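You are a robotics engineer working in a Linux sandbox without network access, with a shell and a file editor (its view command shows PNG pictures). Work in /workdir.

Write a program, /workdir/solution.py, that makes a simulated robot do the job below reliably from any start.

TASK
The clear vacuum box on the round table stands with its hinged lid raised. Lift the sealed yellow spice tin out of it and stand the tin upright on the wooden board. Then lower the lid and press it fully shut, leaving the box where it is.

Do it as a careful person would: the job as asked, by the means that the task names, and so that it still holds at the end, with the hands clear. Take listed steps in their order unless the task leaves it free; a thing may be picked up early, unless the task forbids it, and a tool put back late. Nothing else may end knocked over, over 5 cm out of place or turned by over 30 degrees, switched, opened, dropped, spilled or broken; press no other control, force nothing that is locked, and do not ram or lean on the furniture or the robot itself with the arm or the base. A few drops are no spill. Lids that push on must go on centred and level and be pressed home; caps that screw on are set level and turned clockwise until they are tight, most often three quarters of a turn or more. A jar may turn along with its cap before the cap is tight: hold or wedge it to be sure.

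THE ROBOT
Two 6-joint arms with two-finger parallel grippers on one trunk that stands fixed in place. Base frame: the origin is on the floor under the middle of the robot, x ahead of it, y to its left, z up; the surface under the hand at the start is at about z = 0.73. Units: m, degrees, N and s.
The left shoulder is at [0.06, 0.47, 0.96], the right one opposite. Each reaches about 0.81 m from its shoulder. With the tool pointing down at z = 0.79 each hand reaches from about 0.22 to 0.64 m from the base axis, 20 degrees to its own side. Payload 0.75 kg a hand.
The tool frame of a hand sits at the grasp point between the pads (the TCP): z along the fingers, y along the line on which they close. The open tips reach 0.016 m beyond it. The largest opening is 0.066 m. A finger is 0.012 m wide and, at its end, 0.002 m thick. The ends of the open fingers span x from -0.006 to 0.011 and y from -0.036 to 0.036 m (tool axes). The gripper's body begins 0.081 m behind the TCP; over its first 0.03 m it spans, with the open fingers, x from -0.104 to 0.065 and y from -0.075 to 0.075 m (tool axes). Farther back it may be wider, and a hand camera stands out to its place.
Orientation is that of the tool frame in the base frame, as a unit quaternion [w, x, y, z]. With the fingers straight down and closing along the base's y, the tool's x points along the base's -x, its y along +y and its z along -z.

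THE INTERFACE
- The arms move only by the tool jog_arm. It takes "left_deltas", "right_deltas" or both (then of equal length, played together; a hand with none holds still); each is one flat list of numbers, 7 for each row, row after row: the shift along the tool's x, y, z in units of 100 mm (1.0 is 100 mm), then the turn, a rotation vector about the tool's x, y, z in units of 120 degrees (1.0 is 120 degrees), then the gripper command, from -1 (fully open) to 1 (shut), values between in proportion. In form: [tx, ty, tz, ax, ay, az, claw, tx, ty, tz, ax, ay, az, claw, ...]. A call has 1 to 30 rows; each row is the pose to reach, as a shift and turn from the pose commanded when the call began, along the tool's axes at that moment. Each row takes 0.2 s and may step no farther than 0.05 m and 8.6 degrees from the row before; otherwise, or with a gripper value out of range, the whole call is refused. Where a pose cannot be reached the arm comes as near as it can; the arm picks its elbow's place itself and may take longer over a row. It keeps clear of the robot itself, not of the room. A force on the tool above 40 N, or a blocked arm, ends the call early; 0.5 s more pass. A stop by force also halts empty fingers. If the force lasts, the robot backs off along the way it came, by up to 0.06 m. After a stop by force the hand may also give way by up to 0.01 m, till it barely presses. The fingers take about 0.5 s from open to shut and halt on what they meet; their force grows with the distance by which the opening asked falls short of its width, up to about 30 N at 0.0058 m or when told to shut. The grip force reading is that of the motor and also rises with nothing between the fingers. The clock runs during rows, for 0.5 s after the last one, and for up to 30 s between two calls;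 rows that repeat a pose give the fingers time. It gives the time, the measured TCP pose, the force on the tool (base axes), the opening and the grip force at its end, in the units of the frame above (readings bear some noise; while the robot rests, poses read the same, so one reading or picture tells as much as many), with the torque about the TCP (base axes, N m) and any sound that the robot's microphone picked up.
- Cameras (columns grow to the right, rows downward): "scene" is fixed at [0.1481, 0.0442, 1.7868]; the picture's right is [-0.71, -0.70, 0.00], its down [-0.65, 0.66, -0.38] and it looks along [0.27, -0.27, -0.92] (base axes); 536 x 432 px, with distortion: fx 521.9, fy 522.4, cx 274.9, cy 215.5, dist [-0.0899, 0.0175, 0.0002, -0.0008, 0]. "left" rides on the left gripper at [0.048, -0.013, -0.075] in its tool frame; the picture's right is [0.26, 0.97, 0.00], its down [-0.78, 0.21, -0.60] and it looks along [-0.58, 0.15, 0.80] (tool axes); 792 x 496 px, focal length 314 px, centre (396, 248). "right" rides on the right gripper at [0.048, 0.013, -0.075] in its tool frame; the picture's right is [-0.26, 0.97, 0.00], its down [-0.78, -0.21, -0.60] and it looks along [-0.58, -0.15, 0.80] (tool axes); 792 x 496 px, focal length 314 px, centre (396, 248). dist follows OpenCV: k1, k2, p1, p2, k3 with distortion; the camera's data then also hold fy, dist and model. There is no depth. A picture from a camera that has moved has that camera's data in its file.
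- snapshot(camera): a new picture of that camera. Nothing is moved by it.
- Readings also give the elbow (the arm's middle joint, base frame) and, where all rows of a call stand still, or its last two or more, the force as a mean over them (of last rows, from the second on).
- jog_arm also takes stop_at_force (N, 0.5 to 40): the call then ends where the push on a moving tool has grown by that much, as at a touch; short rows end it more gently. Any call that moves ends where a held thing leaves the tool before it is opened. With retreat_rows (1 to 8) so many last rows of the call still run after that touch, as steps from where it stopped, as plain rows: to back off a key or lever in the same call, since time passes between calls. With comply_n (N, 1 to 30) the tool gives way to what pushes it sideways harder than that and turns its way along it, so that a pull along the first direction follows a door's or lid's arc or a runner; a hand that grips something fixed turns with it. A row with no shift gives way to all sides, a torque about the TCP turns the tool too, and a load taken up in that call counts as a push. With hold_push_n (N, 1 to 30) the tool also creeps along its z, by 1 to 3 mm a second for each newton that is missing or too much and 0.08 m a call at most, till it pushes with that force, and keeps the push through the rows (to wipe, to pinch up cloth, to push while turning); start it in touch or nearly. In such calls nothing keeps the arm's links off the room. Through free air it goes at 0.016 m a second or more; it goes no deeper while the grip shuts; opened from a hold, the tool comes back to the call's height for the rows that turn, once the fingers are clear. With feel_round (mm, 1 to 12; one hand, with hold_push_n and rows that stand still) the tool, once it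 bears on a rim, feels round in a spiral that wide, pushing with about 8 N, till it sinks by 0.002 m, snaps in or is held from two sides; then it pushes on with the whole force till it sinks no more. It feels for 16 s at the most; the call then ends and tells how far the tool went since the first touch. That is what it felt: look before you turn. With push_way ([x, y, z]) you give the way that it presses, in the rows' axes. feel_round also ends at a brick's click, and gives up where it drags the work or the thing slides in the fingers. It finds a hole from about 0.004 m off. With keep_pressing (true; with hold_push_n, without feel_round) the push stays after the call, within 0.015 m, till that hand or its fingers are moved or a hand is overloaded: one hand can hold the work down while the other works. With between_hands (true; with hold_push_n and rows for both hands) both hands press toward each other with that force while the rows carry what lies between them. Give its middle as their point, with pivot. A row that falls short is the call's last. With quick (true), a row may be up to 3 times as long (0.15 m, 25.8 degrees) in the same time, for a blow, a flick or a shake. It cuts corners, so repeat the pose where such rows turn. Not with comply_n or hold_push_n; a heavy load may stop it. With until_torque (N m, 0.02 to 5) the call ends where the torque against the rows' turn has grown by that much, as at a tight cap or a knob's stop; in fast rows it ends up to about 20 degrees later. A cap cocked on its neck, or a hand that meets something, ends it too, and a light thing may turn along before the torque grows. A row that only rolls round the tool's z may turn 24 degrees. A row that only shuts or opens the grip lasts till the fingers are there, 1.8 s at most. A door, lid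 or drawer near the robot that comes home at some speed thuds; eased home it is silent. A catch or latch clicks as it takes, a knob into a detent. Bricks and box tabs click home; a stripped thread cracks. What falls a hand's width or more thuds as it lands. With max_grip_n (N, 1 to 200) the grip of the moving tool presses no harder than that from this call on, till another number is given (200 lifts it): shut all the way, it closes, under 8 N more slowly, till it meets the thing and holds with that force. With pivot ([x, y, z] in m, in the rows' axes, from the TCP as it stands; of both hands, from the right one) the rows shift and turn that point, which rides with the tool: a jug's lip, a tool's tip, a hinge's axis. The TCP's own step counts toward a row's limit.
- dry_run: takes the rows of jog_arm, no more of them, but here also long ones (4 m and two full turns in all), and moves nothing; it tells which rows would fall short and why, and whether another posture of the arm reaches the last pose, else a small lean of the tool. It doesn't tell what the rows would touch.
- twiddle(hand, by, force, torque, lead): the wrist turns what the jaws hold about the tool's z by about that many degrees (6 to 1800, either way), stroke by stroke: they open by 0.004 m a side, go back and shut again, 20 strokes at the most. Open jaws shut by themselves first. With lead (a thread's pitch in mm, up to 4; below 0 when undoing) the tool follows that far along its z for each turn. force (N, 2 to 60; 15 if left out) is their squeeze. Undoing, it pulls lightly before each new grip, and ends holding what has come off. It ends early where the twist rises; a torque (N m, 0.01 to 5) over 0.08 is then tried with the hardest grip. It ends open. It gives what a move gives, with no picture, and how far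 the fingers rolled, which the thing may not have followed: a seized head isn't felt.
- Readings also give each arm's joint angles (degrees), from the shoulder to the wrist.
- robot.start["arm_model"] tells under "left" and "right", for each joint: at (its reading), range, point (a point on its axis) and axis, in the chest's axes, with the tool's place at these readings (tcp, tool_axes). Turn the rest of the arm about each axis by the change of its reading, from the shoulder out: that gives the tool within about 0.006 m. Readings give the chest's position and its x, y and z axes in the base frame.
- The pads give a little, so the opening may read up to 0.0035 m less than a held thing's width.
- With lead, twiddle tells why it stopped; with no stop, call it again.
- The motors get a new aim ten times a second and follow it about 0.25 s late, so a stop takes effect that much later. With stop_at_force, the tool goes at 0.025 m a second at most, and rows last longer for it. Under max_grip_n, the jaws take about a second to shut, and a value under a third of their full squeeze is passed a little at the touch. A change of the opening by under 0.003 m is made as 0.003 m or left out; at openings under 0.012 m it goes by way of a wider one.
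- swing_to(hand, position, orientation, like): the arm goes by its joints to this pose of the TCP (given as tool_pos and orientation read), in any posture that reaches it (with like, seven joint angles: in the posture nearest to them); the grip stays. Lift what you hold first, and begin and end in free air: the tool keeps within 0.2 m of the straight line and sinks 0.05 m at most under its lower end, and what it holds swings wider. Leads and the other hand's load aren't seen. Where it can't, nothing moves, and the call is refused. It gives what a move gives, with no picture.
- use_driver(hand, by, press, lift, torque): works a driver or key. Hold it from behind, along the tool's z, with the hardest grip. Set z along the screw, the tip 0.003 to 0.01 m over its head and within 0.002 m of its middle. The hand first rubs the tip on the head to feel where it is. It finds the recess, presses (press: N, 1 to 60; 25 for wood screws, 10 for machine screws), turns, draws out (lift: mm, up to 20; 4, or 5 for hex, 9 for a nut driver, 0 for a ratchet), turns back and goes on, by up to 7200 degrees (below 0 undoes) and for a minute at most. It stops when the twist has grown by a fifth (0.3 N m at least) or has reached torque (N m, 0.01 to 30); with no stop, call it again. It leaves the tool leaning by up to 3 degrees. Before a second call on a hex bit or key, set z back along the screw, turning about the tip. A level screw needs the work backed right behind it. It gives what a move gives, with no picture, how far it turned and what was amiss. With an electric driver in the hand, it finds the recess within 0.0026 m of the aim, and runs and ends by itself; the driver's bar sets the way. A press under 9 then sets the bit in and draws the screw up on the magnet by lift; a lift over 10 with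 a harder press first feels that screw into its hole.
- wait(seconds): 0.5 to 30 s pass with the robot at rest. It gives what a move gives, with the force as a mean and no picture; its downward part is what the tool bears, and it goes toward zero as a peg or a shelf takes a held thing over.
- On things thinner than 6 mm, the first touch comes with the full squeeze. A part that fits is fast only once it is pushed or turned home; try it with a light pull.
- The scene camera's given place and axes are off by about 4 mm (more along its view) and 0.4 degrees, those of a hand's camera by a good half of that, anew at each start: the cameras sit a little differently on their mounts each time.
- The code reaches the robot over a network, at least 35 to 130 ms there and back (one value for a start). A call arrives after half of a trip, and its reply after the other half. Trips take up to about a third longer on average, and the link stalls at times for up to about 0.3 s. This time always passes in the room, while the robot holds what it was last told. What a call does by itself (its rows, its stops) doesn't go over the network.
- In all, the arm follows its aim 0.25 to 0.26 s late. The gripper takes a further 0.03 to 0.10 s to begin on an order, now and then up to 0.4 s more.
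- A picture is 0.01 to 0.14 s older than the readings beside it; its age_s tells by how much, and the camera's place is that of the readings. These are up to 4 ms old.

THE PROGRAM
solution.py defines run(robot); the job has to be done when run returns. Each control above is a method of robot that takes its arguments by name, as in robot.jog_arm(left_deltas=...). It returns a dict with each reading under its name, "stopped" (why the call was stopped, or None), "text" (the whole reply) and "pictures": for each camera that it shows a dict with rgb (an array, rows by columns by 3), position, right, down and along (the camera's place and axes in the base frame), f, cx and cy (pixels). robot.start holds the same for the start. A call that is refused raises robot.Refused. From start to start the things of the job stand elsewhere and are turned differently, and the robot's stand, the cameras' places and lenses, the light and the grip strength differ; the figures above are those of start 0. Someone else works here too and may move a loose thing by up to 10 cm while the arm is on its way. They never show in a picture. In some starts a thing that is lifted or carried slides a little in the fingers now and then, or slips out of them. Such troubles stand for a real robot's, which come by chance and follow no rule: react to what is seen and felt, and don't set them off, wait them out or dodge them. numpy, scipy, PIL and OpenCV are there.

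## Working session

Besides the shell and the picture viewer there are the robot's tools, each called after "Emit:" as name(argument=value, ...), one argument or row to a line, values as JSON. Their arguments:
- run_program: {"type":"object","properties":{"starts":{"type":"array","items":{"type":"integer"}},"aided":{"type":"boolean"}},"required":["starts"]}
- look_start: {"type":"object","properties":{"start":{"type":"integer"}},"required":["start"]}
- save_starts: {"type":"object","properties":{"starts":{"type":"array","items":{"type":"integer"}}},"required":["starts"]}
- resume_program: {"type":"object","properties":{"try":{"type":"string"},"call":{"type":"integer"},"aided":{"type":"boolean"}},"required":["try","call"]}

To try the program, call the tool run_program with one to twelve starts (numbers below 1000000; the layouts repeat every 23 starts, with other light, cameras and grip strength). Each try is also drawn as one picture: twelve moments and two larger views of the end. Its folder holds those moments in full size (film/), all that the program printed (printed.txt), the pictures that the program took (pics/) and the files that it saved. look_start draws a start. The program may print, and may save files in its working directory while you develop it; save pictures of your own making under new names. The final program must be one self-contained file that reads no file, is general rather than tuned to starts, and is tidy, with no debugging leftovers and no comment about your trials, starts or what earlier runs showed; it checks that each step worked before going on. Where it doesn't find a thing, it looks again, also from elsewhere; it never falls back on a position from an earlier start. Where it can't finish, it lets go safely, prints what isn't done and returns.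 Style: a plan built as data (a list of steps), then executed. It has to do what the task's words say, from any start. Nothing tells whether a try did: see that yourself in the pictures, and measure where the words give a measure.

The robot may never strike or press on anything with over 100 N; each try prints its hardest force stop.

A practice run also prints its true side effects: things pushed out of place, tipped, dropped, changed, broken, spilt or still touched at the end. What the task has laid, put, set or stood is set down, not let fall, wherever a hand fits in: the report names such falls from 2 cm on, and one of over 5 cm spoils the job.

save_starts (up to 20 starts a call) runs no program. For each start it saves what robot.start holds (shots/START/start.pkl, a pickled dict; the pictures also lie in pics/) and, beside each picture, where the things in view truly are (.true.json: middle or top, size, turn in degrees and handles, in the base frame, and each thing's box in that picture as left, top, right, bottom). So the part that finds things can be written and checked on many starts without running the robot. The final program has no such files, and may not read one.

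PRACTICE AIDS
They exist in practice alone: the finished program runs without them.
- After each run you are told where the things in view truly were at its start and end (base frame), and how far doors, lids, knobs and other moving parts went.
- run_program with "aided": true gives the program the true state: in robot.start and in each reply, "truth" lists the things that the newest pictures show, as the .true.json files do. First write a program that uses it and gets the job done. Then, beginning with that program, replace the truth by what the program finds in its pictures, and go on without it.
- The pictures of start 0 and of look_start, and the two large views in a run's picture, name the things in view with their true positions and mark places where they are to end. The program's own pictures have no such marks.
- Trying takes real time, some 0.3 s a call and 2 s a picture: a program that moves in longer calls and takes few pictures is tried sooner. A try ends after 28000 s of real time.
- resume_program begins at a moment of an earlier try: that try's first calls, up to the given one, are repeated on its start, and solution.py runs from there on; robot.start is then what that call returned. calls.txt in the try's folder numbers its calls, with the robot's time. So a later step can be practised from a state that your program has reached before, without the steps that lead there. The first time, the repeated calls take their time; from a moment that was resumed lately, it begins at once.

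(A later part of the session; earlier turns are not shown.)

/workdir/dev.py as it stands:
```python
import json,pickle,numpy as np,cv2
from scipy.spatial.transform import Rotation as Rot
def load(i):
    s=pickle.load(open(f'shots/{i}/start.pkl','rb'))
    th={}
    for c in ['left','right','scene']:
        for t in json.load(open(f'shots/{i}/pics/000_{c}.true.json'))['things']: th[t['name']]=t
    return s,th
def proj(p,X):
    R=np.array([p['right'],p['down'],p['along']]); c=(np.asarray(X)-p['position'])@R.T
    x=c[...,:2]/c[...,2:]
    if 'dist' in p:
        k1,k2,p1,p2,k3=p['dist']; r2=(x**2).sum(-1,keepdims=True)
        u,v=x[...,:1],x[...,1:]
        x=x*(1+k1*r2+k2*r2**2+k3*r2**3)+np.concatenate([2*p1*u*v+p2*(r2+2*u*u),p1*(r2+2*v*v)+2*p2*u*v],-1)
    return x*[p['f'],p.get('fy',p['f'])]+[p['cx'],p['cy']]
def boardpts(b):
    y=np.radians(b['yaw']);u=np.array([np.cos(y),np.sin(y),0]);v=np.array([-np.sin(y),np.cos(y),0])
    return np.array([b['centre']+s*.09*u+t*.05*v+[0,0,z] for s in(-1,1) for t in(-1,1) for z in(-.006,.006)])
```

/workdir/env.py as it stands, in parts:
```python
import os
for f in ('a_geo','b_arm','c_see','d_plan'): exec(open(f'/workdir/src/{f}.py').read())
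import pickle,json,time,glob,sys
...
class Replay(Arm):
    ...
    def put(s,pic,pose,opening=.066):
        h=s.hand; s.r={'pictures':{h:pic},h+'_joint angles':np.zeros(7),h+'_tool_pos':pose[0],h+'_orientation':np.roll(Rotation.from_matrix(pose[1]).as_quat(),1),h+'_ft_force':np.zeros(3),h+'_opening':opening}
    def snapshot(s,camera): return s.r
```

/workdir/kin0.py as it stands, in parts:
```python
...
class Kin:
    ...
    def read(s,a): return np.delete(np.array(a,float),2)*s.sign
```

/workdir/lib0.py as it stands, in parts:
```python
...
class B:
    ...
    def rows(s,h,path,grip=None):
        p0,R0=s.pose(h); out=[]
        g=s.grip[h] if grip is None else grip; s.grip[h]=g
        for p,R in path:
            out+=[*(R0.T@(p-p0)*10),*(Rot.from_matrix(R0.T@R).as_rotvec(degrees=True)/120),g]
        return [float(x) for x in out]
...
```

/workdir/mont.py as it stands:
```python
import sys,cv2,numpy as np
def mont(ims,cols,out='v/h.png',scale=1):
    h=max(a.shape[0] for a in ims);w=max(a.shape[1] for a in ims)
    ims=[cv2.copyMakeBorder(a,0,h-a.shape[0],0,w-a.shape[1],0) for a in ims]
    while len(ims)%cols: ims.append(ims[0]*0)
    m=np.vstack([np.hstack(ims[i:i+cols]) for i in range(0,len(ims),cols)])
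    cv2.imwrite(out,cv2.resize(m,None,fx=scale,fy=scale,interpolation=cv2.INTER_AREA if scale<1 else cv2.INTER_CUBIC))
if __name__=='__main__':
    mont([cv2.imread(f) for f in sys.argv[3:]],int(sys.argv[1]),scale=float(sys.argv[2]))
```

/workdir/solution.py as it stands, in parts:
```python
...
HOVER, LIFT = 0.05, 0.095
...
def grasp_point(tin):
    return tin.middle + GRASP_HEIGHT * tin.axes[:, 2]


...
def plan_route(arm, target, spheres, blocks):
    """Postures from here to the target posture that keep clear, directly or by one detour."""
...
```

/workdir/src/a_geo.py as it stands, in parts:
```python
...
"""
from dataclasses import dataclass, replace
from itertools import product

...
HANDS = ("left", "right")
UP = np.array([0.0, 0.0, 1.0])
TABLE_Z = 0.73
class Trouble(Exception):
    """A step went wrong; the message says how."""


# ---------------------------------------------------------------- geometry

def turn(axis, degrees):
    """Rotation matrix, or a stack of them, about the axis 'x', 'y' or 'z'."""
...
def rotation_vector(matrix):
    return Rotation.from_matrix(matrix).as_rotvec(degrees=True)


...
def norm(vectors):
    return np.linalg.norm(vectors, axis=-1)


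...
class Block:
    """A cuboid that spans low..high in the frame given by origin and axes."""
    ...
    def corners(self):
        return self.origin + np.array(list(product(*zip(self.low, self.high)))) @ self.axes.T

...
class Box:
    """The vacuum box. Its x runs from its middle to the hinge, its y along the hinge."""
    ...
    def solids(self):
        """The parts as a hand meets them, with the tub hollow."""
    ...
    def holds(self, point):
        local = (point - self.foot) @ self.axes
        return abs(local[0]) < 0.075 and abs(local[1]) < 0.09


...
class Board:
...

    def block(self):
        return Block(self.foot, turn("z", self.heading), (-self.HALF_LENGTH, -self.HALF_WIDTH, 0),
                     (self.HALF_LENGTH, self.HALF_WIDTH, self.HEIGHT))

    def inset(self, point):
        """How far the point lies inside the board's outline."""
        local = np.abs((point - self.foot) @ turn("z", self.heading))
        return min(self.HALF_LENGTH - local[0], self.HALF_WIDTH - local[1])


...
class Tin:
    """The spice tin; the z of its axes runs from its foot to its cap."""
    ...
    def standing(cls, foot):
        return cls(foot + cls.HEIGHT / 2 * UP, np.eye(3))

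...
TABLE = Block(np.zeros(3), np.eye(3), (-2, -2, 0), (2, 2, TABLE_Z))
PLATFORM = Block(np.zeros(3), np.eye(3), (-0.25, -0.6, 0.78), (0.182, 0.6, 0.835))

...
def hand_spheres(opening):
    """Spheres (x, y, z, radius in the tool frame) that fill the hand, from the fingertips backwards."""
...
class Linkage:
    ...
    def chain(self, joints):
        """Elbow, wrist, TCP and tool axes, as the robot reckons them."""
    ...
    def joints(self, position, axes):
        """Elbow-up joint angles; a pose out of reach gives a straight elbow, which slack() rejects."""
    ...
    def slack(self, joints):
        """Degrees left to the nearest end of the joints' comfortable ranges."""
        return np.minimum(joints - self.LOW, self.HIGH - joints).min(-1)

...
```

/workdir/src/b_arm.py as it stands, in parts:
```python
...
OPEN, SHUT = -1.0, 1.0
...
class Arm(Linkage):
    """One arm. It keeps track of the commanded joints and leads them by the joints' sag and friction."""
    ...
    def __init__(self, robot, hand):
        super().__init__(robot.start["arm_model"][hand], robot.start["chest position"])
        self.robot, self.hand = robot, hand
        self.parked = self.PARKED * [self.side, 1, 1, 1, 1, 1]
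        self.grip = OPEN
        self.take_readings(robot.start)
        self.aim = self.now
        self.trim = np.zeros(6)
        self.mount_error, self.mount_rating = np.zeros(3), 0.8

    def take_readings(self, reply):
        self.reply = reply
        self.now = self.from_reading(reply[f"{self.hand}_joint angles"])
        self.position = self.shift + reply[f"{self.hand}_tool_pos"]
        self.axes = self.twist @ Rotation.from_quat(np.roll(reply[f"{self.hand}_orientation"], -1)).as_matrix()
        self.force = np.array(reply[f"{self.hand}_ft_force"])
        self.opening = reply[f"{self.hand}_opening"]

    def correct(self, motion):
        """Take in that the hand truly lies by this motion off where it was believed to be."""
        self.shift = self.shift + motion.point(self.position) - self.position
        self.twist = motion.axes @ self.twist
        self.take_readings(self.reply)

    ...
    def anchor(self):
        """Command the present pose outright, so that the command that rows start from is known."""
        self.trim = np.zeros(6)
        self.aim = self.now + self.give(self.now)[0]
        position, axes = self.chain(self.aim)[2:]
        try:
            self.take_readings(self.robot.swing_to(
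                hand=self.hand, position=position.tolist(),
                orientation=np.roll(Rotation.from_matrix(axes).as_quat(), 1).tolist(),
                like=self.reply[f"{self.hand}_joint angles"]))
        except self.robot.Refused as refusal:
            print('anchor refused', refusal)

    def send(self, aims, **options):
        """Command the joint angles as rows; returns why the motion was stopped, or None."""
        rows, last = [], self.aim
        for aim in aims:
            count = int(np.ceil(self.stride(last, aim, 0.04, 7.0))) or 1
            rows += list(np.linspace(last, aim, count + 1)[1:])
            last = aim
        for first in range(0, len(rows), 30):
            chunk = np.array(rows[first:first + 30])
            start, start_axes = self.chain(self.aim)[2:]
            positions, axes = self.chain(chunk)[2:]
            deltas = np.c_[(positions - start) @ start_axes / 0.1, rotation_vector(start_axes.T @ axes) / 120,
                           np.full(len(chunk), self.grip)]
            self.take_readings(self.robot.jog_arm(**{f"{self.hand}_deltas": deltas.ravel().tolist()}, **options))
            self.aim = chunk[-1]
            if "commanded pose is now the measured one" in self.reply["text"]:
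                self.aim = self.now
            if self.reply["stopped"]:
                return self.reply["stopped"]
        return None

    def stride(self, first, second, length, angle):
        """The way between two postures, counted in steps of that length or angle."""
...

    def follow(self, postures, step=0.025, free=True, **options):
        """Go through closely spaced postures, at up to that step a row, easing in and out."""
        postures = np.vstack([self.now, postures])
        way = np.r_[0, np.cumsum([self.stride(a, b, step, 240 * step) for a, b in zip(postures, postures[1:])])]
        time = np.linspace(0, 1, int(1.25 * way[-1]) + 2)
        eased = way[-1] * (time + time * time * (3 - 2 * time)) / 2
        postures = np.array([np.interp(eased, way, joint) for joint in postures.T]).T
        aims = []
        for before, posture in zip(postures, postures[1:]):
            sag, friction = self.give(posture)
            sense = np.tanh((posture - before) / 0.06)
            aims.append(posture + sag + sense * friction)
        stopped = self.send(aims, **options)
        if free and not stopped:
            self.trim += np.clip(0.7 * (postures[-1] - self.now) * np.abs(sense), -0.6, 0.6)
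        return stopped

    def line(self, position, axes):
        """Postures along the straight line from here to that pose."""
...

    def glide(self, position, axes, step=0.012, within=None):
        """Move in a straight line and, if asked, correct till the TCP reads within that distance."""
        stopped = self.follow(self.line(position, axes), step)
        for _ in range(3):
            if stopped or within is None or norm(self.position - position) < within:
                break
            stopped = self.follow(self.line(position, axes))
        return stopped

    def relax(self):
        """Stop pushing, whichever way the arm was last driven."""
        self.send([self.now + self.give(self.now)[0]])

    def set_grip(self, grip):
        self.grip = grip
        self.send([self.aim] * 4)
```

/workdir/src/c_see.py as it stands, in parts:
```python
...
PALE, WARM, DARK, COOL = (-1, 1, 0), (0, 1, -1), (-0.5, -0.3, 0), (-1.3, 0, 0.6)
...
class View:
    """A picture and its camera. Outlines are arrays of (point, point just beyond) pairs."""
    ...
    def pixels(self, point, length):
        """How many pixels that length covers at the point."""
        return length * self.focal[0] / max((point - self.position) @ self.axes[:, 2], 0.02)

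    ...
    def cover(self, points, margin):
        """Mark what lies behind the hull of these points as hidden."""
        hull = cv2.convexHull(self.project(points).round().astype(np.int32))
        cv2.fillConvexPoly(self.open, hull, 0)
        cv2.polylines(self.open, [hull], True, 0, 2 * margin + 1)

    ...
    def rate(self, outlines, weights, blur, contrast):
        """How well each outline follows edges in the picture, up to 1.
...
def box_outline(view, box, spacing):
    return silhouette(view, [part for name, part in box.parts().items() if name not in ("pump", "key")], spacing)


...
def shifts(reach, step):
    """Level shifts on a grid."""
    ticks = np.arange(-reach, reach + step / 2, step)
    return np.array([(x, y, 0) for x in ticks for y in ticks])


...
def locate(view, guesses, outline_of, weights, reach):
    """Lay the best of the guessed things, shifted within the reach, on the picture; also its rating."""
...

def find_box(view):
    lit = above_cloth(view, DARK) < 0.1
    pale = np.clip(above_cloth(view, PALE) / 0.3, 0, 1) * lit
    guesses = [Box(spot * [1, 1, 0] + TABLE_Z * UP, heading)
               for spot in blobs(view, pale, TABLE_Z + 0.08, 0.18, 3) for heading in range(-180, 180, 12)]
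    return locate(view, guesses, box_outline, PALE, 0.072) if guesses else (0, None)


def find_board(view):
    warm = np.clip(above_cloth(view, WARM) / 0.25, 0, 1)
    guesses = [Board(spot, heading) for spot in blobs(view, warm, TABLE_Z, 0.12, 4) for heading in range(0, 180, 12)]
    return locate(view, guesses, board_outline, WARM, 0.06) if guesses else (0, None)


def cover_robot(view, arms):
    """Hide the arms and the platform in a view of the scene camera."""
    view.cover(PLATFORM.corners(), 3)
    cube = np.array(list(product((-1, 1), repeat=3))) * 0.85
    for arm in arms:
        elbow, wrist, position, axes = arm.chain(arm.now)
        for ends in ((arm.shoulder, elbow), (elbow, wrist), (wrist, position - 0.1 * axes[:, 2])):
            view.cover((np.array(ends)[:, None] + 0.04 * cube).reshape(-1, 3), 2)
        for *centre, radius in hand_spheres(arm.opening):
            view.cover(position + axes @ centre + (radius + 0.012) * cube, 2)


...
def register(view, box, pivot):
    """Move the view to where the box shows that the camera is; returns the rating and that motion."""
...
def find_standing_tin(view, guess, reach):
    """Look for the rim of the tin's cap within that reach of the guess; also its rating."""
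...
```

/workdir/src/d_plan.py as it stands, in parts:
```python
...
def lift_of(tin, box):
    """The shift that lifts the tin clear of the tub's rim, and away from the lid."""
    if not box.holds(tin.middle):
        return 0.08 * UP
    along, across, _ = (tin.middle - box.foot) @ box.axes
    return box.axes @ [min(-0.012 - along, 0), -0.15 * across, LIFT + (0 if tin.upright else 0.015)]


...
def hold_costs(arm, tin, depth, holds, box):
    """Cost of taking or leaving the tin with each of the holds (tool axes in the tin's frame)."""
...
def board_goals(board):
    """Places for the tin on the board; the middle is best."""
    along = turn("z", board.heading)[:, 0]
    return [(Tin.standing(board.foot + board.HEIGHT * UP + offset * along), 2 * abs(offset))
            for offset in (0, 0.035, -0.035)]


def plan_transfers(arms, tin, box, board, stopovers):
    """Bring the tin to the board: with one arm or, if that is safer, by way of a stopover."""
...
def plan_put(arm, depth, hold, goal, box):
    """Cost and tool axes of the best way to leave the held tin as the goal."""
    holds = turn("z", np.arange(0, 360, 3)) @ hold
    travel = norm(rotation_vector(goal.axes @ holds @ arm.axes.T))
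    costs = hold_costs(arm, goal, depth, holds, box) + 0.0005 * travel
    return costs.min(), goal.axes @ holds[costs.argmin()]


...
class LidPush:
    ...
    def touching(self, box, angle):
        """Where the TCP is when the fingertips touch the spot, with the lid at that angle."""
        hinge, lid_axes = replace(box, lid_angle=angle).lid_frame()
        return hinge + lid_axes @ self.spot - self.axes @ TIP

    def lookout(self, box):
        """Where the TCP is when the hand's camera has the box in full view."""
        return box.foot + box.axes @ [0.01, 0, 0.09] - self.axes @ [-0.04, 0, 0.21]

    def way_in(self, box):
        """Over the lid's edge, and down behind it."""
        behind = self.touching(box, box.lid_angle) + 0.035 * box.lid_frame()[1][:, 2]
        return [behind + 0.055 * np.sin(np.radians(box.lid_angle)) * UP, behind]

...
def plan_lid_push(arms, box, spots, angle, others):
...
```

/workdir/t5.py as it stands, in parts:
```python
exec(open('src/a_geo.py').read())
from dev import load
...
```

```bash
cd /workdir && python3 - <<'E'
s=open('src/b_arm.py').read()
s=s.replace('''        self.grip = OPEN
''','''        self.grip = OPEN
        self.way_out = None     # the shift that takes the hand out of a tight place
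        self.heard_click = False
''',1)
s=s.replace('''        self.opening = reply[f"{self.hand}_opening"]
''','''        self.opening = reply[f"{self.hand}_opening"]
        self.heard_click |= bool(re.search(r"^heard:.*click", reply["text"], re.MULTILINE))
''')
s=s.replace('''            print('anchor refused', refusal)''','''            print(f"The {self.hand} arm could not be anchored: {refusal}")''')
s=s.replace('''        """Command the joint angles as rows; returns why the motion was stopped, or None."""''','''        """Command the joint angles as rows."""''')
s=s.replace('''    def send(self, aims, **options):''','''    def send(self, aims):''')
s=s.replace(''': deltas.ravel().tolist()}, **options))''',''': deltas.ravel().tolist()}))''')
s=s.replace('''            if "commanded pose is now the measured one" in self.reply["text"]:
                self.aim = self.now
            if self.reply["stopped"]:
                return self.reply["stopped"]
        return None
''','''            if self.reply["stopped"]:
                reason = self.reply["stopped"]
                self.anchor()
                raise Stopped(reason)
''')
s=s.replace('''def follow(self, postures, step=0.025, free=True, **options):''','''def follow(self, postures, step=0.025, free=True):''')
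s=s.replace('''        stopped = self.send(aims, **options)
        if free and not stopped:
            self.trim += np.clip(0.7 * (postures[-1] - self.now) * np.abs(sense), -0.6, 0.6)
        return stopped
''','''        self.send(aims)
        if free:
            self.trim += np.clip(0.7 * (postures[-1] - self.now) * np.abs(sense), -0.6, 0.6)
''')
i=s.index('    def glide('); j=s.index('    def relax')
s=s[:i]+'''    def glide(self, position, axes, within=1.0):
        """Move in a straight line through free air, and correct till the TCP reads within that distance."""
        for _ in range(4):
            self.follow(self.line(position, axes), 0.012)
            if norm(self.position - position) < within:
                break

    def press(self, position, axes):
        """Head for a pose that may lie beyond a touch; returns how far the TCP stays above it."""
        self.follow(self.line(position, axes), 0.006, free=False)
        return self.position[2] - position[2]

    def withdraw(self):
        way_out, self.way_out = self.way_out, None
        if way_out is not None:
            self.glide(self.position + way_out, self.axes)

'''+s[j:]
open('src/b_arm.py','w').write(s)
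s=open('src/a_geo.py').read()
s=s.replace('''from dataclasses import dataclass, replace
''','''import re
from dataclasses import dataclass, replace
''')
s=s.replace('''    """A step went wrong; the message says how."""
''','''    """A step went wrong; the message says how."""


class Stopped(Trouble):
    """The robot ended a move early."""
''')
s=s.replace('''    def block(self):
        half =''','''    def spheres(self):
        """Spheres (x, y, z, radius) that fill the tin, rim and all."""
        rim = [(0.016 * np.cos(a), 0.016 * np.sin(a), z, 0.012) for a in np.arange(6) * np.pi / 3 for z in (-0.025, 0)]
        local = np.array(rim + [(0, 0, 0.012, self.RADIUS)])
        return np.c_[self.middle + local[:, :3] @ self.axes.T, local[:, 3]]

    def block(self):
        half =''')
s=s.replace('''PLATFORM = Block(''','''UNSEEN = Block(np.zeros(3), np.eye(3), (0.25, -1, 0), (1, 1, TABLE_Z + 0.29))   # where things may stand
PLATFORM = Block(''')
open('src/a_geo.py','w').write(s)

s=open('src/c_see.py').read()
s=s.replace('''def find_box(view):''','''def find_box(view, lid_angle):''')
s=s.replace('''TABLE_Z * UP, heading)
''','''TABLE_Z * UP, heading, lid_angle)
''')
s=s.replace('''def find_board(view):''','''def read_lid(view, box):
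    """The box with its lid at the angle that fits the view best."""
    boxes = [replace(box, lid_angle=angle) for angle in np.arange(0, 91, 3.0)]
    blur = max(view.pixels(box.foot, 0.002), 1)
    return max(boxes, key=lambda box: view.rate(box_outline(view, box, 0.006), PALE, blur, 0.08))


def follow_board(view, board):
    """Look for the board round the place where it was."""
    guesses = [replace(board, heading=board.heading + angle) for angle in range(-90, 90, 10)]
    return locate(view, guesses, board_outline, WARM, 0.108)


def find_board(view):''')
s=s.replace("elbow, wrist, position, axes = arm.chain(arm.now)","elbow, wrist, position, axes = arm.chain(arm.now)")
open('src/c_see.py','w').write(s)
E
cat > src/e_job.py <<'E'


# ---------------------------------------------------------------- the steps

@dataclass
class Held:
    """The tin in a hand: how far below its cap it is gripped, and the tool axes in its frame."""
    arm: Arm
    depth: float
    hold: np.ndarray

    def tin(self):
        axes = self.arm.axes @ self.hold.T
        return Tin(self.arm.position + self.arm.axes @ PAD - (Tin.HEIGHT / 2 - self.depth) * axes[:, 2], axes)


class Job:
    """What is known of the things, and the steps that act on them. A step that fails raises Trouble."""

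    def __init__(self, robot):
        self.robot = robot
        self.arms = [Arm(robot, hand) for hand in HANDS]
        self.box = self.board = self.tin = self.held = self.table_view = None
        self.surveyed = self.tin_placed = self.lid_latched = False

    def obstacles(self):
        if self.box is None:
            return [UNSEEN, PLATFORM]
        return [replace(TABLE, origin=0.02 * UP), PLATFORM, *self.box.solids().values(), *self.standing_things()]

    def standing_things(self):
        return [self.tin.block()] if self.tin and not self.held else []

    def travel(self, arm, posture):
        arm.withdraw()
        spheres = hand_spheres(arm.opening)
        if self.held and self.held.arm is arm:
            load = self.held.tin().spheres()
            spheres = np.r_[spheres, np.c_[(load[:, :3] - arm.position) @ arm.axes, load[:, 3]]]
        arm.follow(plan_route(arm, posture, spheres, self.obstacles()))

    def park(self, arm):
        if np.abs(arm.now - arm.parked).max() > 5:
            self.travel(arm, arm.parked)

    # Looking

    def scene_view(self):
        view = View(self.robot.snapshot(camera="scene")["pictures"]["scene"])
        cover_robot(view, self.arms)
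        return view

    def search(self, name, finder, least):
        """Find a thing with the scene camera or, failing that, with the hands' cameras."""
        for view in (self.table_view, None):
            rating, thing = finder(view or self.scene_view())
            if rating > least:
                return thing
        raise Trouble(f"the {name} is not to be seen")

    def survey(self):
        self.table_view = view = self.scene_view()
        lid_angle = self.box.lid_angle if self.box else 90.0
        self.box = self.search("box", lambda view: find_box(view, lid_angle), 0.4)
        self.board = self.search("board", find_board, 0.35)
        if self.tin is None:
            self.tin = Tin.standing(self.box.foot + Box.FLOOR * UP)
        self.surveyed = True

    def sight_box(self, arm):
        """A view of the hand's camera, with the arm's readings corrected by how the box appears in it."""
        view = hand_view(arm)
        rating, motion = register(view, self.box, arm.position)
        if rating < 0.3:
            self.surveyed = False
            raise Trouble("the box is not where it was")
        arm.correct(motion)
        return view

    def sight_tin(self, view, reach):
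        rating, tin = find_standing_tin(view, self.tin, reach)
        if rating < 0.55:
            raise Trouble("the tin is not where it was")
        self.tin = tin

    def sight_board(self, view):
        """Bring the board's place up to date; returns the shift by which it differs."""
        rating, board = follow_board(view, self.board)
        if rating < 0.3:
            return np.zeros(3)
        shift, self.board = board.foot - self.board.foot, board
        return shift

    # The tin

    def approach(self, transfer):
        """Go in along the fingers, looking at the tin at every stop, till it is between them."""
        arm, axes = transfer.arm, transfer.axes

        def station(distance):
            return grasp_point(self.tin, transfer.depth, axes) - distance * axes[:, 2]

        def aim(reach, with_box):
            in_box = self.box.holds(self.tin.middle)
            self.sight_tin(self.sight_box(arm) if with_box and in_box else hand_view(arm), reach)
            if with_box and hold_costs(arm, self.tin, transfer.depth, (self.tin.axes.T @ axes)[None], self.box) \
                    > transfer.cost + 0.3:
                raise Trouble("the tin stands elsewhere than planned for")

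        self.travel(arm, arm.joints(station(LOOK), axes))
        aim(0.1, True)
        arm.way_out = -0.08 * axes[:, 2]
        for distance in (HOVER, 0.035, 0):
            for _ in range(3):
                arm.glide(station(distance), axes, 0.002)
                aim(0.1 if distance == HOVER else 0.012, distance == HOVER)
                miss = (station(distance) - arm.position) @ axes
                if abs(miss[1]) < 0.003 and norm(miss) < 0.006:
                    break
            else:
                raise Trouble("the fingers do not get round the tin")

    def grip(self, transfer):
        arm = transfer.arm
        arm.set_grip(SHUT)
        self.held = Held(arm, transfer.depth, self.tin.axes.T @ arm.axes)
        self.tin_placed = False
        self.check_hold()
        arm.way_out = lift_of(self.tin, self.box)

    def check_hold(self):
        arm = self.held.arm
        if abs(arm.opening - 2 * Tin.RADIUS + 0.002) > 0.006:
            self.held = self.tin = None
            self.surveyed = False
            arm.set_grip(OPEN)
            raise Trouble("the tin is not in the fingers")

    def lift(self, arm):
        arm.withdraw()
        self.check_hold()

    def put_down(self, goal):
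        """Carry the tin over its goal, and lower it till the arm is held up by it."""
        arm, depth = self.held.arm, self.held.depth
        on_board = self.board.inset(goal.middle) > 0
        cost, axes = plan_put(arm, depth, self.held.hold, goal, self.box)
        if cost > COST_LIMIT:
            raise Trouble("the tin's place is out of reach")
        point = grasp_point(goal, depth, axes)
        self.travel(arm, arm.joints(point + 0.08 * UP, axes))
        for height in (0.05, 0.024):
            self.check_hold()
            if on_board:
                view = hand_view(arm)
                view.cover(self.held.tin().block().corners(), 2)
                shift = self.sight_board(view)
                if norm(shift) > 0.03:
                    raise Trouble("the board lies elsewhere than planned for")
                point = point + shift
            arm.glide(point + height * UP, axes, 0.003)
            arm.way_out = 0.05 * UP
        for height in np.arange(0.02, -0.025, -0.004):
            if arm.press(point + height * UP, axes) > 0.005:
                break
        arm.relax()
        self.check_hold()

    def release(self, arm):
        self.tin = Tin.standing(self.held.tin().middle - Tin.HEIGHT / 2 * UP)
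        self.held = None
        arm.set_grip(OPEN)
        arm.way_out = -HOVER * arm.axes[:, 2]
        arm.withdraw()

    def check_tin(self, arm):
        """See whether the tin stands, and whether on the board."""
        arm.glide(arm.position - (LOOK - HOVER) * arm.axes[:, 2], arm.axes)
        view = hand_view(arm)
        self.sight_tin(view, 0.03)
        if self.board.inset(self.tin.middle) > -0.02:
            view.cover(self.tin.block().corners(), 2)
            self.sight_board(view)
        self.tin_placed = self.board.inset(self.tin.middle) > Tin.RADIUS

    # The lid

    def push_lid(self, push):
        if not self.tin_placed:
            raise Trouble("the tin does not stand on the board")
        arm, axes = push.arm, push.axes
        self.travel(arm, arm.joints(push.lookout(self.box), axes))
        if arm.grip != OPEN:
            arm.set_grip(OPEN)
        self.box = read_lid(self.sight_box(arm), self.box)
        arm.set_grip(SHUT)
        over, behind = push.way_in(self.box)
        self.travel(arm, arm.joints(over, axes))
        arm.glide(behind, axes, 0.003)
        arm.way_out, arm.heard_click = 0.05 * UP, False
        last = max(push.angle, 6)
        arc = [push.touching(self.box, angle) for angle in np.linspace(max(self.box.lid_angle, last), last, 16)]
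        self.box = replace(self.box, lid_angle=last)
        arm.follow(arm.joints(np.array(arc), axes), 0.01, free=False)

    def press_lid(self, push):
        arm, home = push.arm, push.touching(self.box, 0)
        for depth in np.arange(-0.008, 0.04, 0.004):
            if arm.heard_click:
                break
            try:
                arm.press(home - depth * UP, push.axes)
            except Stopped:
                break
        self.box = replace(self.box, lid_angle=0)
        self.lid_latched = arm.heard_click
        arm.withdraw()
        if not self.lid_latched:
            raise Trouble("the lid's catch has not taken")

    def stopovers(self):
        """Free places on the table, within reach of both arms, where the tin can wait."""
        tins = [Tin.standing(shift + [0.36, 0, TABLE_Z]) for shift in shifts(0.16, 0.02)]
        chosen = []
        for tin in sorted(tins, key=lambda tin: norm(tin.middle[:2] - [0.33, 0])):
            if (min(block.distance(tin.middle) for block in (PLATFORM, *self.box.solids().values())) > 0.09
                    and self.board.inset(tin.middle) < -0.045
                    and all(norm(tin.middle - other.middle) > 0.07 for other in chosen)):
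                chosen.append(tin)
        return chosen[:3]


# ---------------------------------------------------------------- the plan

def parking(job, but=None):
    return [(f"park the {arm.hand} arm", job.park, arm) for arm in job.arms if arm is not but]


def putting(job, arm, goal):
    return [("lift the tin", job.lift, arm), ("set the tin down", job.put_down, goal),
            ("let go of the tin", job.release, arm), ("check that the tin stands", job.check_tin, arm)]


def build_plan(job):
    """The steps still to do, as far as they can be planned from what is known: (name, action, arguments)."""
    if job.held:
        held = job.held
        goals = board_goals(job.board) + [(tin, 1.0) for tin in job.stopovers()]
        goal, _ = min(goals, key=lambda g: plan_put(held.arm, held.depth, held.hold, g[0], job.box)[0] + g[1])
        return putting(job, held.arm, goal)
    if not job.surveyed:
        return parking(job) + [("survey the table", job.survey)]
    plan = []
    if not job.tin_placed:
        for transfer in plan_transfers(job.arms, job.tin, job.box, job.board, job.stopovers()):
            plan += parking(job, but=transfer.arm)
            plan += [("reach for the tin", job.approach, transfer), ("grip the tin", job.grip, transfer)]
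            plan += putting(job, transfer.arm, transfer.goal)
        return plan
    if not job.lid_latched:
        box = job.box
        if box.lid_angle > AJAR + 15:
            swing = plan_lid_push(job.arms, box, LID_SPOTS, AJAR, job.standing_things())
            plan += parking(job, but=swing.arm) + [("swing the lid down", job.push_lid, swing)]
            box = replace(box, lid_angle=AJAR)
        press = plan_lid_push(job.arms, box, [TAB], 0, job.standing_things())
        plan += parking(job, but=press.arm)
        plan += [("lower the lid", job.push_lid, press), ("press the lid home", job.press_lid, press)]
        return plan + parking(job)
    return plan


def execute(plan):
    for name, action, *arguments in plan:
        try:
            action(*arguments)
        except Trouble as trouble:
            raise Trouble(f"{name}: {trouble}") from trouble


def run(robot):
    job = Job(robot)
    for arm in job.arms:
        arm.anchor()
    troubles = 0
    while troubles < 6:
        try:
            plan = build_plan(job)
            if not plan:
                print("The tin stands on the board and the lid is shut.")
                return
            execute(plan)
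        except (Trouble, robot.Refused) as trouble:
            troubles += 1
            print(f"Planning anew after: {trouble}")
    print("Not done")
E
cat > wrap.py <<'E'


# ======== development wrapper
import pickle, time as _time, traceback
np.set_printoptions(precision=4,suppress=True,linewidth=200)
_LOG=[]; _S={'step':'start','truth':{},'n':0}
def _mm(x): return np.round(np.asarray(x)*1000,1).tolist()
def _truth(r):
    if r.get('truth'):
        for t in r['truth']: _S['truth'][t['name']]=t
_send=Arm.send
def send(self,aims):
    try: _send(self,aims)
    except Stopped as e:
        print('   STOPPED',e); raise
    finally:
        r=self.reply; h=[l for l in r['text'].split('\n') if l.startswith('heard')]
        print(f"    t={r['clock']:.1f} {self.hand} at {_mm(self.position)} F {self.force.round().tolist()} o {self.opening*1000:.1f} g {r[self.hand+'_gripper_force']} slack {self.slack(self.now):.0f}",*h)
Arm.send=send
_press=Arm.press
def press(self,p,a):
    lag=_press(self,p,a); print(f'      lag {_mm(self.position-p)}'); return lag
Arm.press=press
_hv=hand_view
def hand_view(arm):
    v=_hv(arm); _truth(arm.reply); _S['n']+=1; job=_S['job']
    _LOG.append(dict(n=_S['n'],step=_S['step'],cam=arm.hand,pic=arm.reply['pictures'][arm.hand],truth=arm.reply.get('truth'),pose=(arm.position-arm.shift,arm.twist.T@arm.axes),opening=arm.opening,shift=arm.shift,twist=arm.twist,mount=arm.mount_error,
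        box=job.box and dict(job.box.__dict__),board=job.board and dict(job.board.__dict__),tin=(job.held.tin() if job.held else job.tin) and dict((job.held.tin() if job.held else job.tin).__dict__),held=bool(job.held)))
    t=[t for t in arm.reply.get('truth') or [] if t['name']=='spice tin']
    print(f"   view {_S['n']} mount {arm.mount_rating:.2f} {_mm(arm.mount_error)}",*[(x['centre'],x['tilt']) for x in t]); return v
_sv=Job.scene_view
def scene_view(self):
    r=self.robot.snapshot(camera='scene'); _truth(r); _S['n']+=1
    _LOG.append(dict(n=_S['n'],step=_S['step'],cam='scene',pic=r['pictures']['scene'],truth=r.get('truth'),q=[a.now for a in self.arms]))
    view=View(r['pictures']['scene']); cover_robot(view,self.arms); return view
Job.scene_view=scene_view
def _wrap(name,fmt):
    f=globals()[name]
    def g(*a,**k):
        t=_time.time(); r=f(*a,**k); print(f'   {name}:',fmt(r,*a),f'({_time.time()-t:.1f}s)'); return r
    globals()[name]=g
def _thing(r,*a):
    x=r[1]
    if x is None: return 'none'
    if isinstance(x,Tin): return f'{r[0]:.2f} {_mm(x.middle)} {x.axes[:,2].round(2).tolist()}'
    return f'{r[0]:.2f} {_mm(x.foot[:2])} {x.heading:.1f}'
for _n in ('find_box','find_board','follow_board','find_standing_tin','find_tin'):
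    if _n in globals(): _wrap(_n,_thing)
_wrap('register',lambda r,v,b,p:f'{r[0]:.2f} shift {_mm(r[1].point(p)-p)} turn {rotation_vector(r[1].axes).round(1).tolist()}')
_wrap('read_lid',lambda r,*a:f"{r.lid_angle} true {_S['truth'].get('vacuum box lid',{}).get('now')}")
def _d(A):
    z=A[:,2]; return f"hd {(np.degrees(np.arctan2(z[1],z[0]))-_S['job'].box.heading+180)%360-180:.0f} tilt {np.degrees(np.arccos(-z[2])):.0f} lean {np.degrees(np.arcsin(A[2,1])):.0f} xz {A[2,0]:.2f}"
_wrap('plan_transfers',lambda r,arms,tin,box,*a:f'tin in box frame {_mm((tin.middle-box.foot)@box.axes)} '+str([(x.arm.hand,x.depth,round(float(x.cost),2),_d(x.axes),_mm(x.goal.middle)) for x in r]))
_wrap('plan_lid_push',lambda r,*a:f'{r.arm.hand} {r.spot} {_d(r.axes)}')
_execute=execute
def execute(plan):
    for s in plan:
        _S['step']=s[0]; print('STEP',s[0]); _execute([s])
_init=Job.__init__
def init(self,robot): _init(self,robot); _S['job']=self
Job.__init__=init
_run=run
def run(robot):
    try: _run(robot)
    except Exception: print(traceback.format_exc())
    pickle.dump(_LOG,open('data.pkl','wb'))
E
cat > mk.sh <<'E'
#!/bin/bash
cd /workdir; if [ "$1" = final ]; then cat src/*.py > solution.py; else cat src/*.py wrap.py $2 > solution.py; fi; python3 -c "import solution"
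E
chmod +x mk.sh; ./mk.sh dev; wc -l src/*
```

```text
  253 src/a_geo.py
  135 src/b_arm.py
  320 src/c_see.py
  201 src/d_plan.py
  296 src/e_job.py
 1205 total
```

Emit:
run_program(
  starts=[13],
  aided=true,
)

```text
start 13: the program ran to its end; ended at 27 s after 9 calls; force stops 0; side effects: none; picture: runs/009_start13/film.png
truly, at the start (base frame, m): spice tin middle [0.506, 0.131, 0.771], turned -135.0 degrees; cheese board middle [0.295, -0.05, 0.736], turned 116.0 degrees; vacuum box lid middle [0.554, 0.084, 0.899], turned to 90.0 degrees (shut 0.0, open 90.0); vacuum box pump middle [0.615, 0.078, 0.887], slid to -0.0 (shut 0.0, open 0.028); vacuum box middle [0.488, 0.113, 0.767], turned -135.0 degrees
truly, at the end (base frame, m): spice tin middle [0.506, 0.131, 0.771], turned -135.0 degrees; cheese board middle [0.295, -0.05, 0.736], turned 116.0 degrees; vacuum box lid middle [0.554, 0.084, 0.899], turned to 90.0 degrees (shut 0.0, open 90.0); vacuum box pump middle [0.615, 0.078, 0.887], slid to -0.0 (shut 0.0, open 0.028); vacuum box middle [0.488, 0.113, 0.767], turned -135.0 degrees
truly, parts that move: vacuum box lid turns from 0 (shut) to 90 (open) degrees: 90 at the start, 90 to 90 on the way, 90 at the end; vacuum box pump slides from 0 (shut) to 28 (open) mm: -0 at the start, -0 to -0 on the way, -0 at the end
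STEP park the left arm
    t=6.9 left at [230.7, 587.7, 1147.0] F [10.0, 5.0, 8.0] o 65.9 g 0.1 slack 16
STEP park the right arm
    t=14.6 right at [230.5, -589.3, 1147.2] F [8.0, -6.0, 11.0] o 65.9 g 0.1 slack 16
STEP survey the table
   find_box: 0.76 [514.7, 137.0] -44.4 (1.9s)
   find_board: 0.54 [308.7, -49.5] 116.1 (0.9s)
   plan_transfers: tin in box frame [0.0, 0.0, 41.0] [('left', 0.03, 0.11, 'hd -11 tilt 12 lean 0 xz 0.21', [308.7, -49.5, 777.0])] (1.6s)
STEP park the right arm
STEP reach for the tin
    t=27.1 left at [496.7, 168.5, 925.7] F [-14.0, 10.0, -2.0] o 65.9 g 0.1 slack 12
Traceback (most recent call last):
  File "solution.py", line 1269, in run
    try: _run(robot)
         ~~~~^^^^^^^
  File "solution.py", line 1201, in run
    execute(plan)
    ~~~~~~~^^^^^^
  File "solution.py", line 1263, in execute
    _S['step']=s[0]; print('STEP',s[0]); _execute([s])
                                         ~~~~~~~~^^^^^
  File "solution.py", line 1185, in execute
    action(*arguments)
    ~~~~~~^^^^^^^^^^^^
  File "solution.py", line 1020, in approach
    aim(0.1, True)
    ~~~^^^^^^^^^^^
  File "solution.py", line 1014, in aim
    self.sight_tin(self.sight_box(arm) if with_box and in_box else hand_view(arm), reach)
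                   ~~~~~~~~~~~~~~^^^^^
  File "solution.py", line 981, in sight_box
    view = hand_view(arm)
  File "solution.py", line 1231, in hand_view
    v=_hv(arm); _truth(arm.reply); _S['n']+=1; job=_S['job']
  File "solution.py", line 659, in hand_view
    arm.take_readings(arm.robot.snapshot(camera=arm.hand))
    ~~~~~~~~~~~~~~~~~^^^^^^^^^^^^^^^^^^^^^^^^^^^^^^^^^^^^^
  File "solution.py", line 280, in take_readings
    self.now = self.from_reading(reply[f"{self.hand}_joint angles"])
                                 ~~~~~^^^^^^^^^^^^^^^^^^^^^^^^^^^^^
KeyError: 'left_joint angles'
```

```bash
cd /workdir && python3 - <<'E'
s=open('src/c_see.py').read()
s=s.replace('''    arm.take_readings(arm.robot.snapshot(camera=arm.hand))
    view = View(arm.reply["pictures"][arm.hand])
''','''    arm.take_readings(arm.robot.wait(seconds=0.5))
    view = View(arm.robot.snapshot(camera=arm.hand)["pictures"][arm.hand])
''')
open('src/c_see.py','w').write(s)
s=open('wrap.py').read()
s=s.replace("v=_hv(arm); _truth(arm.reply);","v=_hv(arm); r=_S['snap']; _truth(r);").replace("pic=arm.reply['pictures'][arm.hand],truth=arm.reply.get('truth')","pic=r['pictures'][arm.hand],truth=r.get('truth')").replace("for t in arm.reply.get('truth') or []","for t in r.get('truth') or []")
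s=s.replace('''    try: _run(robot)
''','''    class P:
        def __getattr__(s,k): return getattr(robot,k)
        def snapshot(s,camera): _S['snap']=robot.snapshot(camera=camera); return _S['snap']
    try: _run(P())
''')
open('wrap.py','w').write(s)
s=open('env.py').read()
s=s.replace("('a_geo','b_arm','c_see','d_plan')","('a_geo','b_arm','c_see','d_plan','e_job')")
s=s.replace("s.r={'pictures'","s.heard_click=False; s.r={'text':'','pictures'")
s+="    def wait(s,seconds): return s.r\n"
open('env.py','w').write(s)
E
./mk.sh dev
```

```text
(no output)
```

Emit:
run_program(
  starts=[13],
  aided=true,
)

```text
start 13: the program ran to its end; ended at 195 s after 91 calls; force stops 0; side effects: none; picture: runs/010_start13/film.png
truly, at the start (base frame, m): spice tin middle [0.506, 0.131, 0.771], turned -135.0 degrees; cheese board middle [0.295, -0.05, 0.736], turned 116.0 degrees; vacuum box lid middle [0.554, 0.084, 0.899], turned to 90.0 degrees (shut 0.0, open 90.0); vacuum box pump middle [0.615, 0.078, 0.887], slid to -0.0 (shut 0.0, open 0.028); vacuum box middle [0.488, 0.113, 0.767], turned -135.0 degrees
truly, at the end (base frame, m): spice tin middle [0.302, -0.055, 0.777], turned -115.0 degrees; cheese board middle [0.295, -0.05, 0.736], turned 116.0 degrees; vacuum box lid middle [0.505, 0.132, 0.814], turned to -0.0 degrees (shut 0.0, open 90.0)
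truly, parts that move: vacuum box lid turns from 0 (shut) to 90 (open) degrees: 90 at the start, -0 to 90 on the way, -0 at the end; vacuum box pump slides from 0 (shut) to 28 (open) mm: -0 at the start, -0 to -0 on the way, -0 at the end; vacuum box air key slides from 0 (shut) to 3 (open) mm: -0 at the start, -0 to -0 on the way, -0 at the end

   follow_board: 0.74 [323.8, -42.4] 118.3 (0.6s)
   plan_lid_push: right (-0.136, -0.065, 0) hd 94 tilt 40 lean -34 xz 0.32 (0.2s)
   plan_lid_push: left (-0.157, 0, -0.002) hd -16 tilt 5 lean -2 xz -0.08 (0.6s)
STEP park the left arm
    t=132.6 left at [238.2, 589.0, 1150.2] F [10.0, 5.0, 7.0] o 65.9 g 0.1 slack 16
STEP swing the lid down
    t=142.7 right at [469.8, 15.3, 990.3] F [-14.0, -16.0, -3.0] o 65.9 g 0.0 slack 33
   view 14 mount 0.80 [0.0, 0.0, 0.0] ([0.302, -0.055, 0.777], 0)
   register: 0.52 shift [11.7, 3.1, -1.3] turn [-1.0, 0.7, 0.9] (0.2s)
   read_lid: 90.0 true 90.0 (0.5s)
    t=146.3 right at [482.5, 20.0, 990.5] F [-12.0, -16.0, -4.0] o 0.0 g 23.7 slack 33
    t=147.7 right at [536.9, 5.0, 1023.7] F [-22.0, -19.0, -7.0] o 0.0 g 23.8 slack 18
    t=149.4 right at [536.8, 8.0, 969.5] F [5.0, 4.0, 7.0] o 0.0 g 23.4 slack 27
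    t=154.8 right at [422.8, 117.7, 895.1] F [3.0, 5.0, 6.0] o 0.0 g 23.7 slack 20
STEP park the right arm
    t=156.8 right at [421.6, 117.1, 947.1] F [-1.0, -2.0, -9.0] o 0.0 g 23.4 slack 23
    t=167.9 right at [244.1, -586.8, 1144.1] F [9.0, -6.0, 8.0] o 0.0 g 23.3 slack 16
STEP lower the lid
    t=174.2 left at [478.2, 166.6, 1027.0] F [-19.0, 15.0, -8.0] o 65.9 g 0.0 slack 21
   view 15 mount 0.94 [0.1, -0.1, -1.6] ([0.302, -0.055, 0.777], 0)
   register: 0.76 shift [-5.1, -5.7, -1.9] turn [0.4, 0.1, -1.6] (0.2s)
   read_lid: 24.0 true 23.7 (0.5s)
    t=177.8 left at [473.9, 159.9, 1024.4] F [-17.0, 12.0, -7.0] o 0.0 g 23.7 slack 21
    t=179.2 left at [477.2, 174.2, 953.9] F [21.0, -15.0, 3.0] o 0.0 g 24.0 slack 37
    t=180.3 left at [477.0, 175.2, 932.4] F [1.0, -3.0, 6.0] o 0.0 g 23.4 slack 36
    t=183.1 left at [459.5, 192.5, 853.1] F [2.0, -3.0, 7.0] o 0.0 g 23.5 slack 36
STEP press the lid home
    t=184.0 left at [459.3, 193.4, 844.9] F [2.0, -3.0, 6.0] o 0.0 g 23.3 slack 35
      lag [0.7, -0.1, 0.7]
    t=185.0 left at [459.2, 193.5, 841.8] F [4.0, -3.0, 11.0] o 0.0 g 23.4 slack 35
      lag [0.6, 0.0, 1.6]
    t=185.9 left at [459.2, 193.5, 841.6] F [-10.0, 8.0, 10.0] o 0.0 g 23.3 slack 35
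      lag [0.6, 0.0, 5.4]
    t=187.1 left at [459.8, 193.1, 836.3] F [1.0, -0.0, 14.0] o 0.0 g 23.4 slack 34 heard: click
      lag [1.2, -0.4, 4.1]
    t=188.8 left at [460.6, 192.5, 885.9] F [-2.0, -1.0, -8.0] o 0.0 g 23.3 slack 39
STEP park the left arm
    t=195.4 left at [232.4, 584.8, 1148.1] F [9.0, 4.0, 8.0] o 0.0 g 23.6 slack 16
STEP park the right arm
The tin stands on the board and the lid is shut.
```

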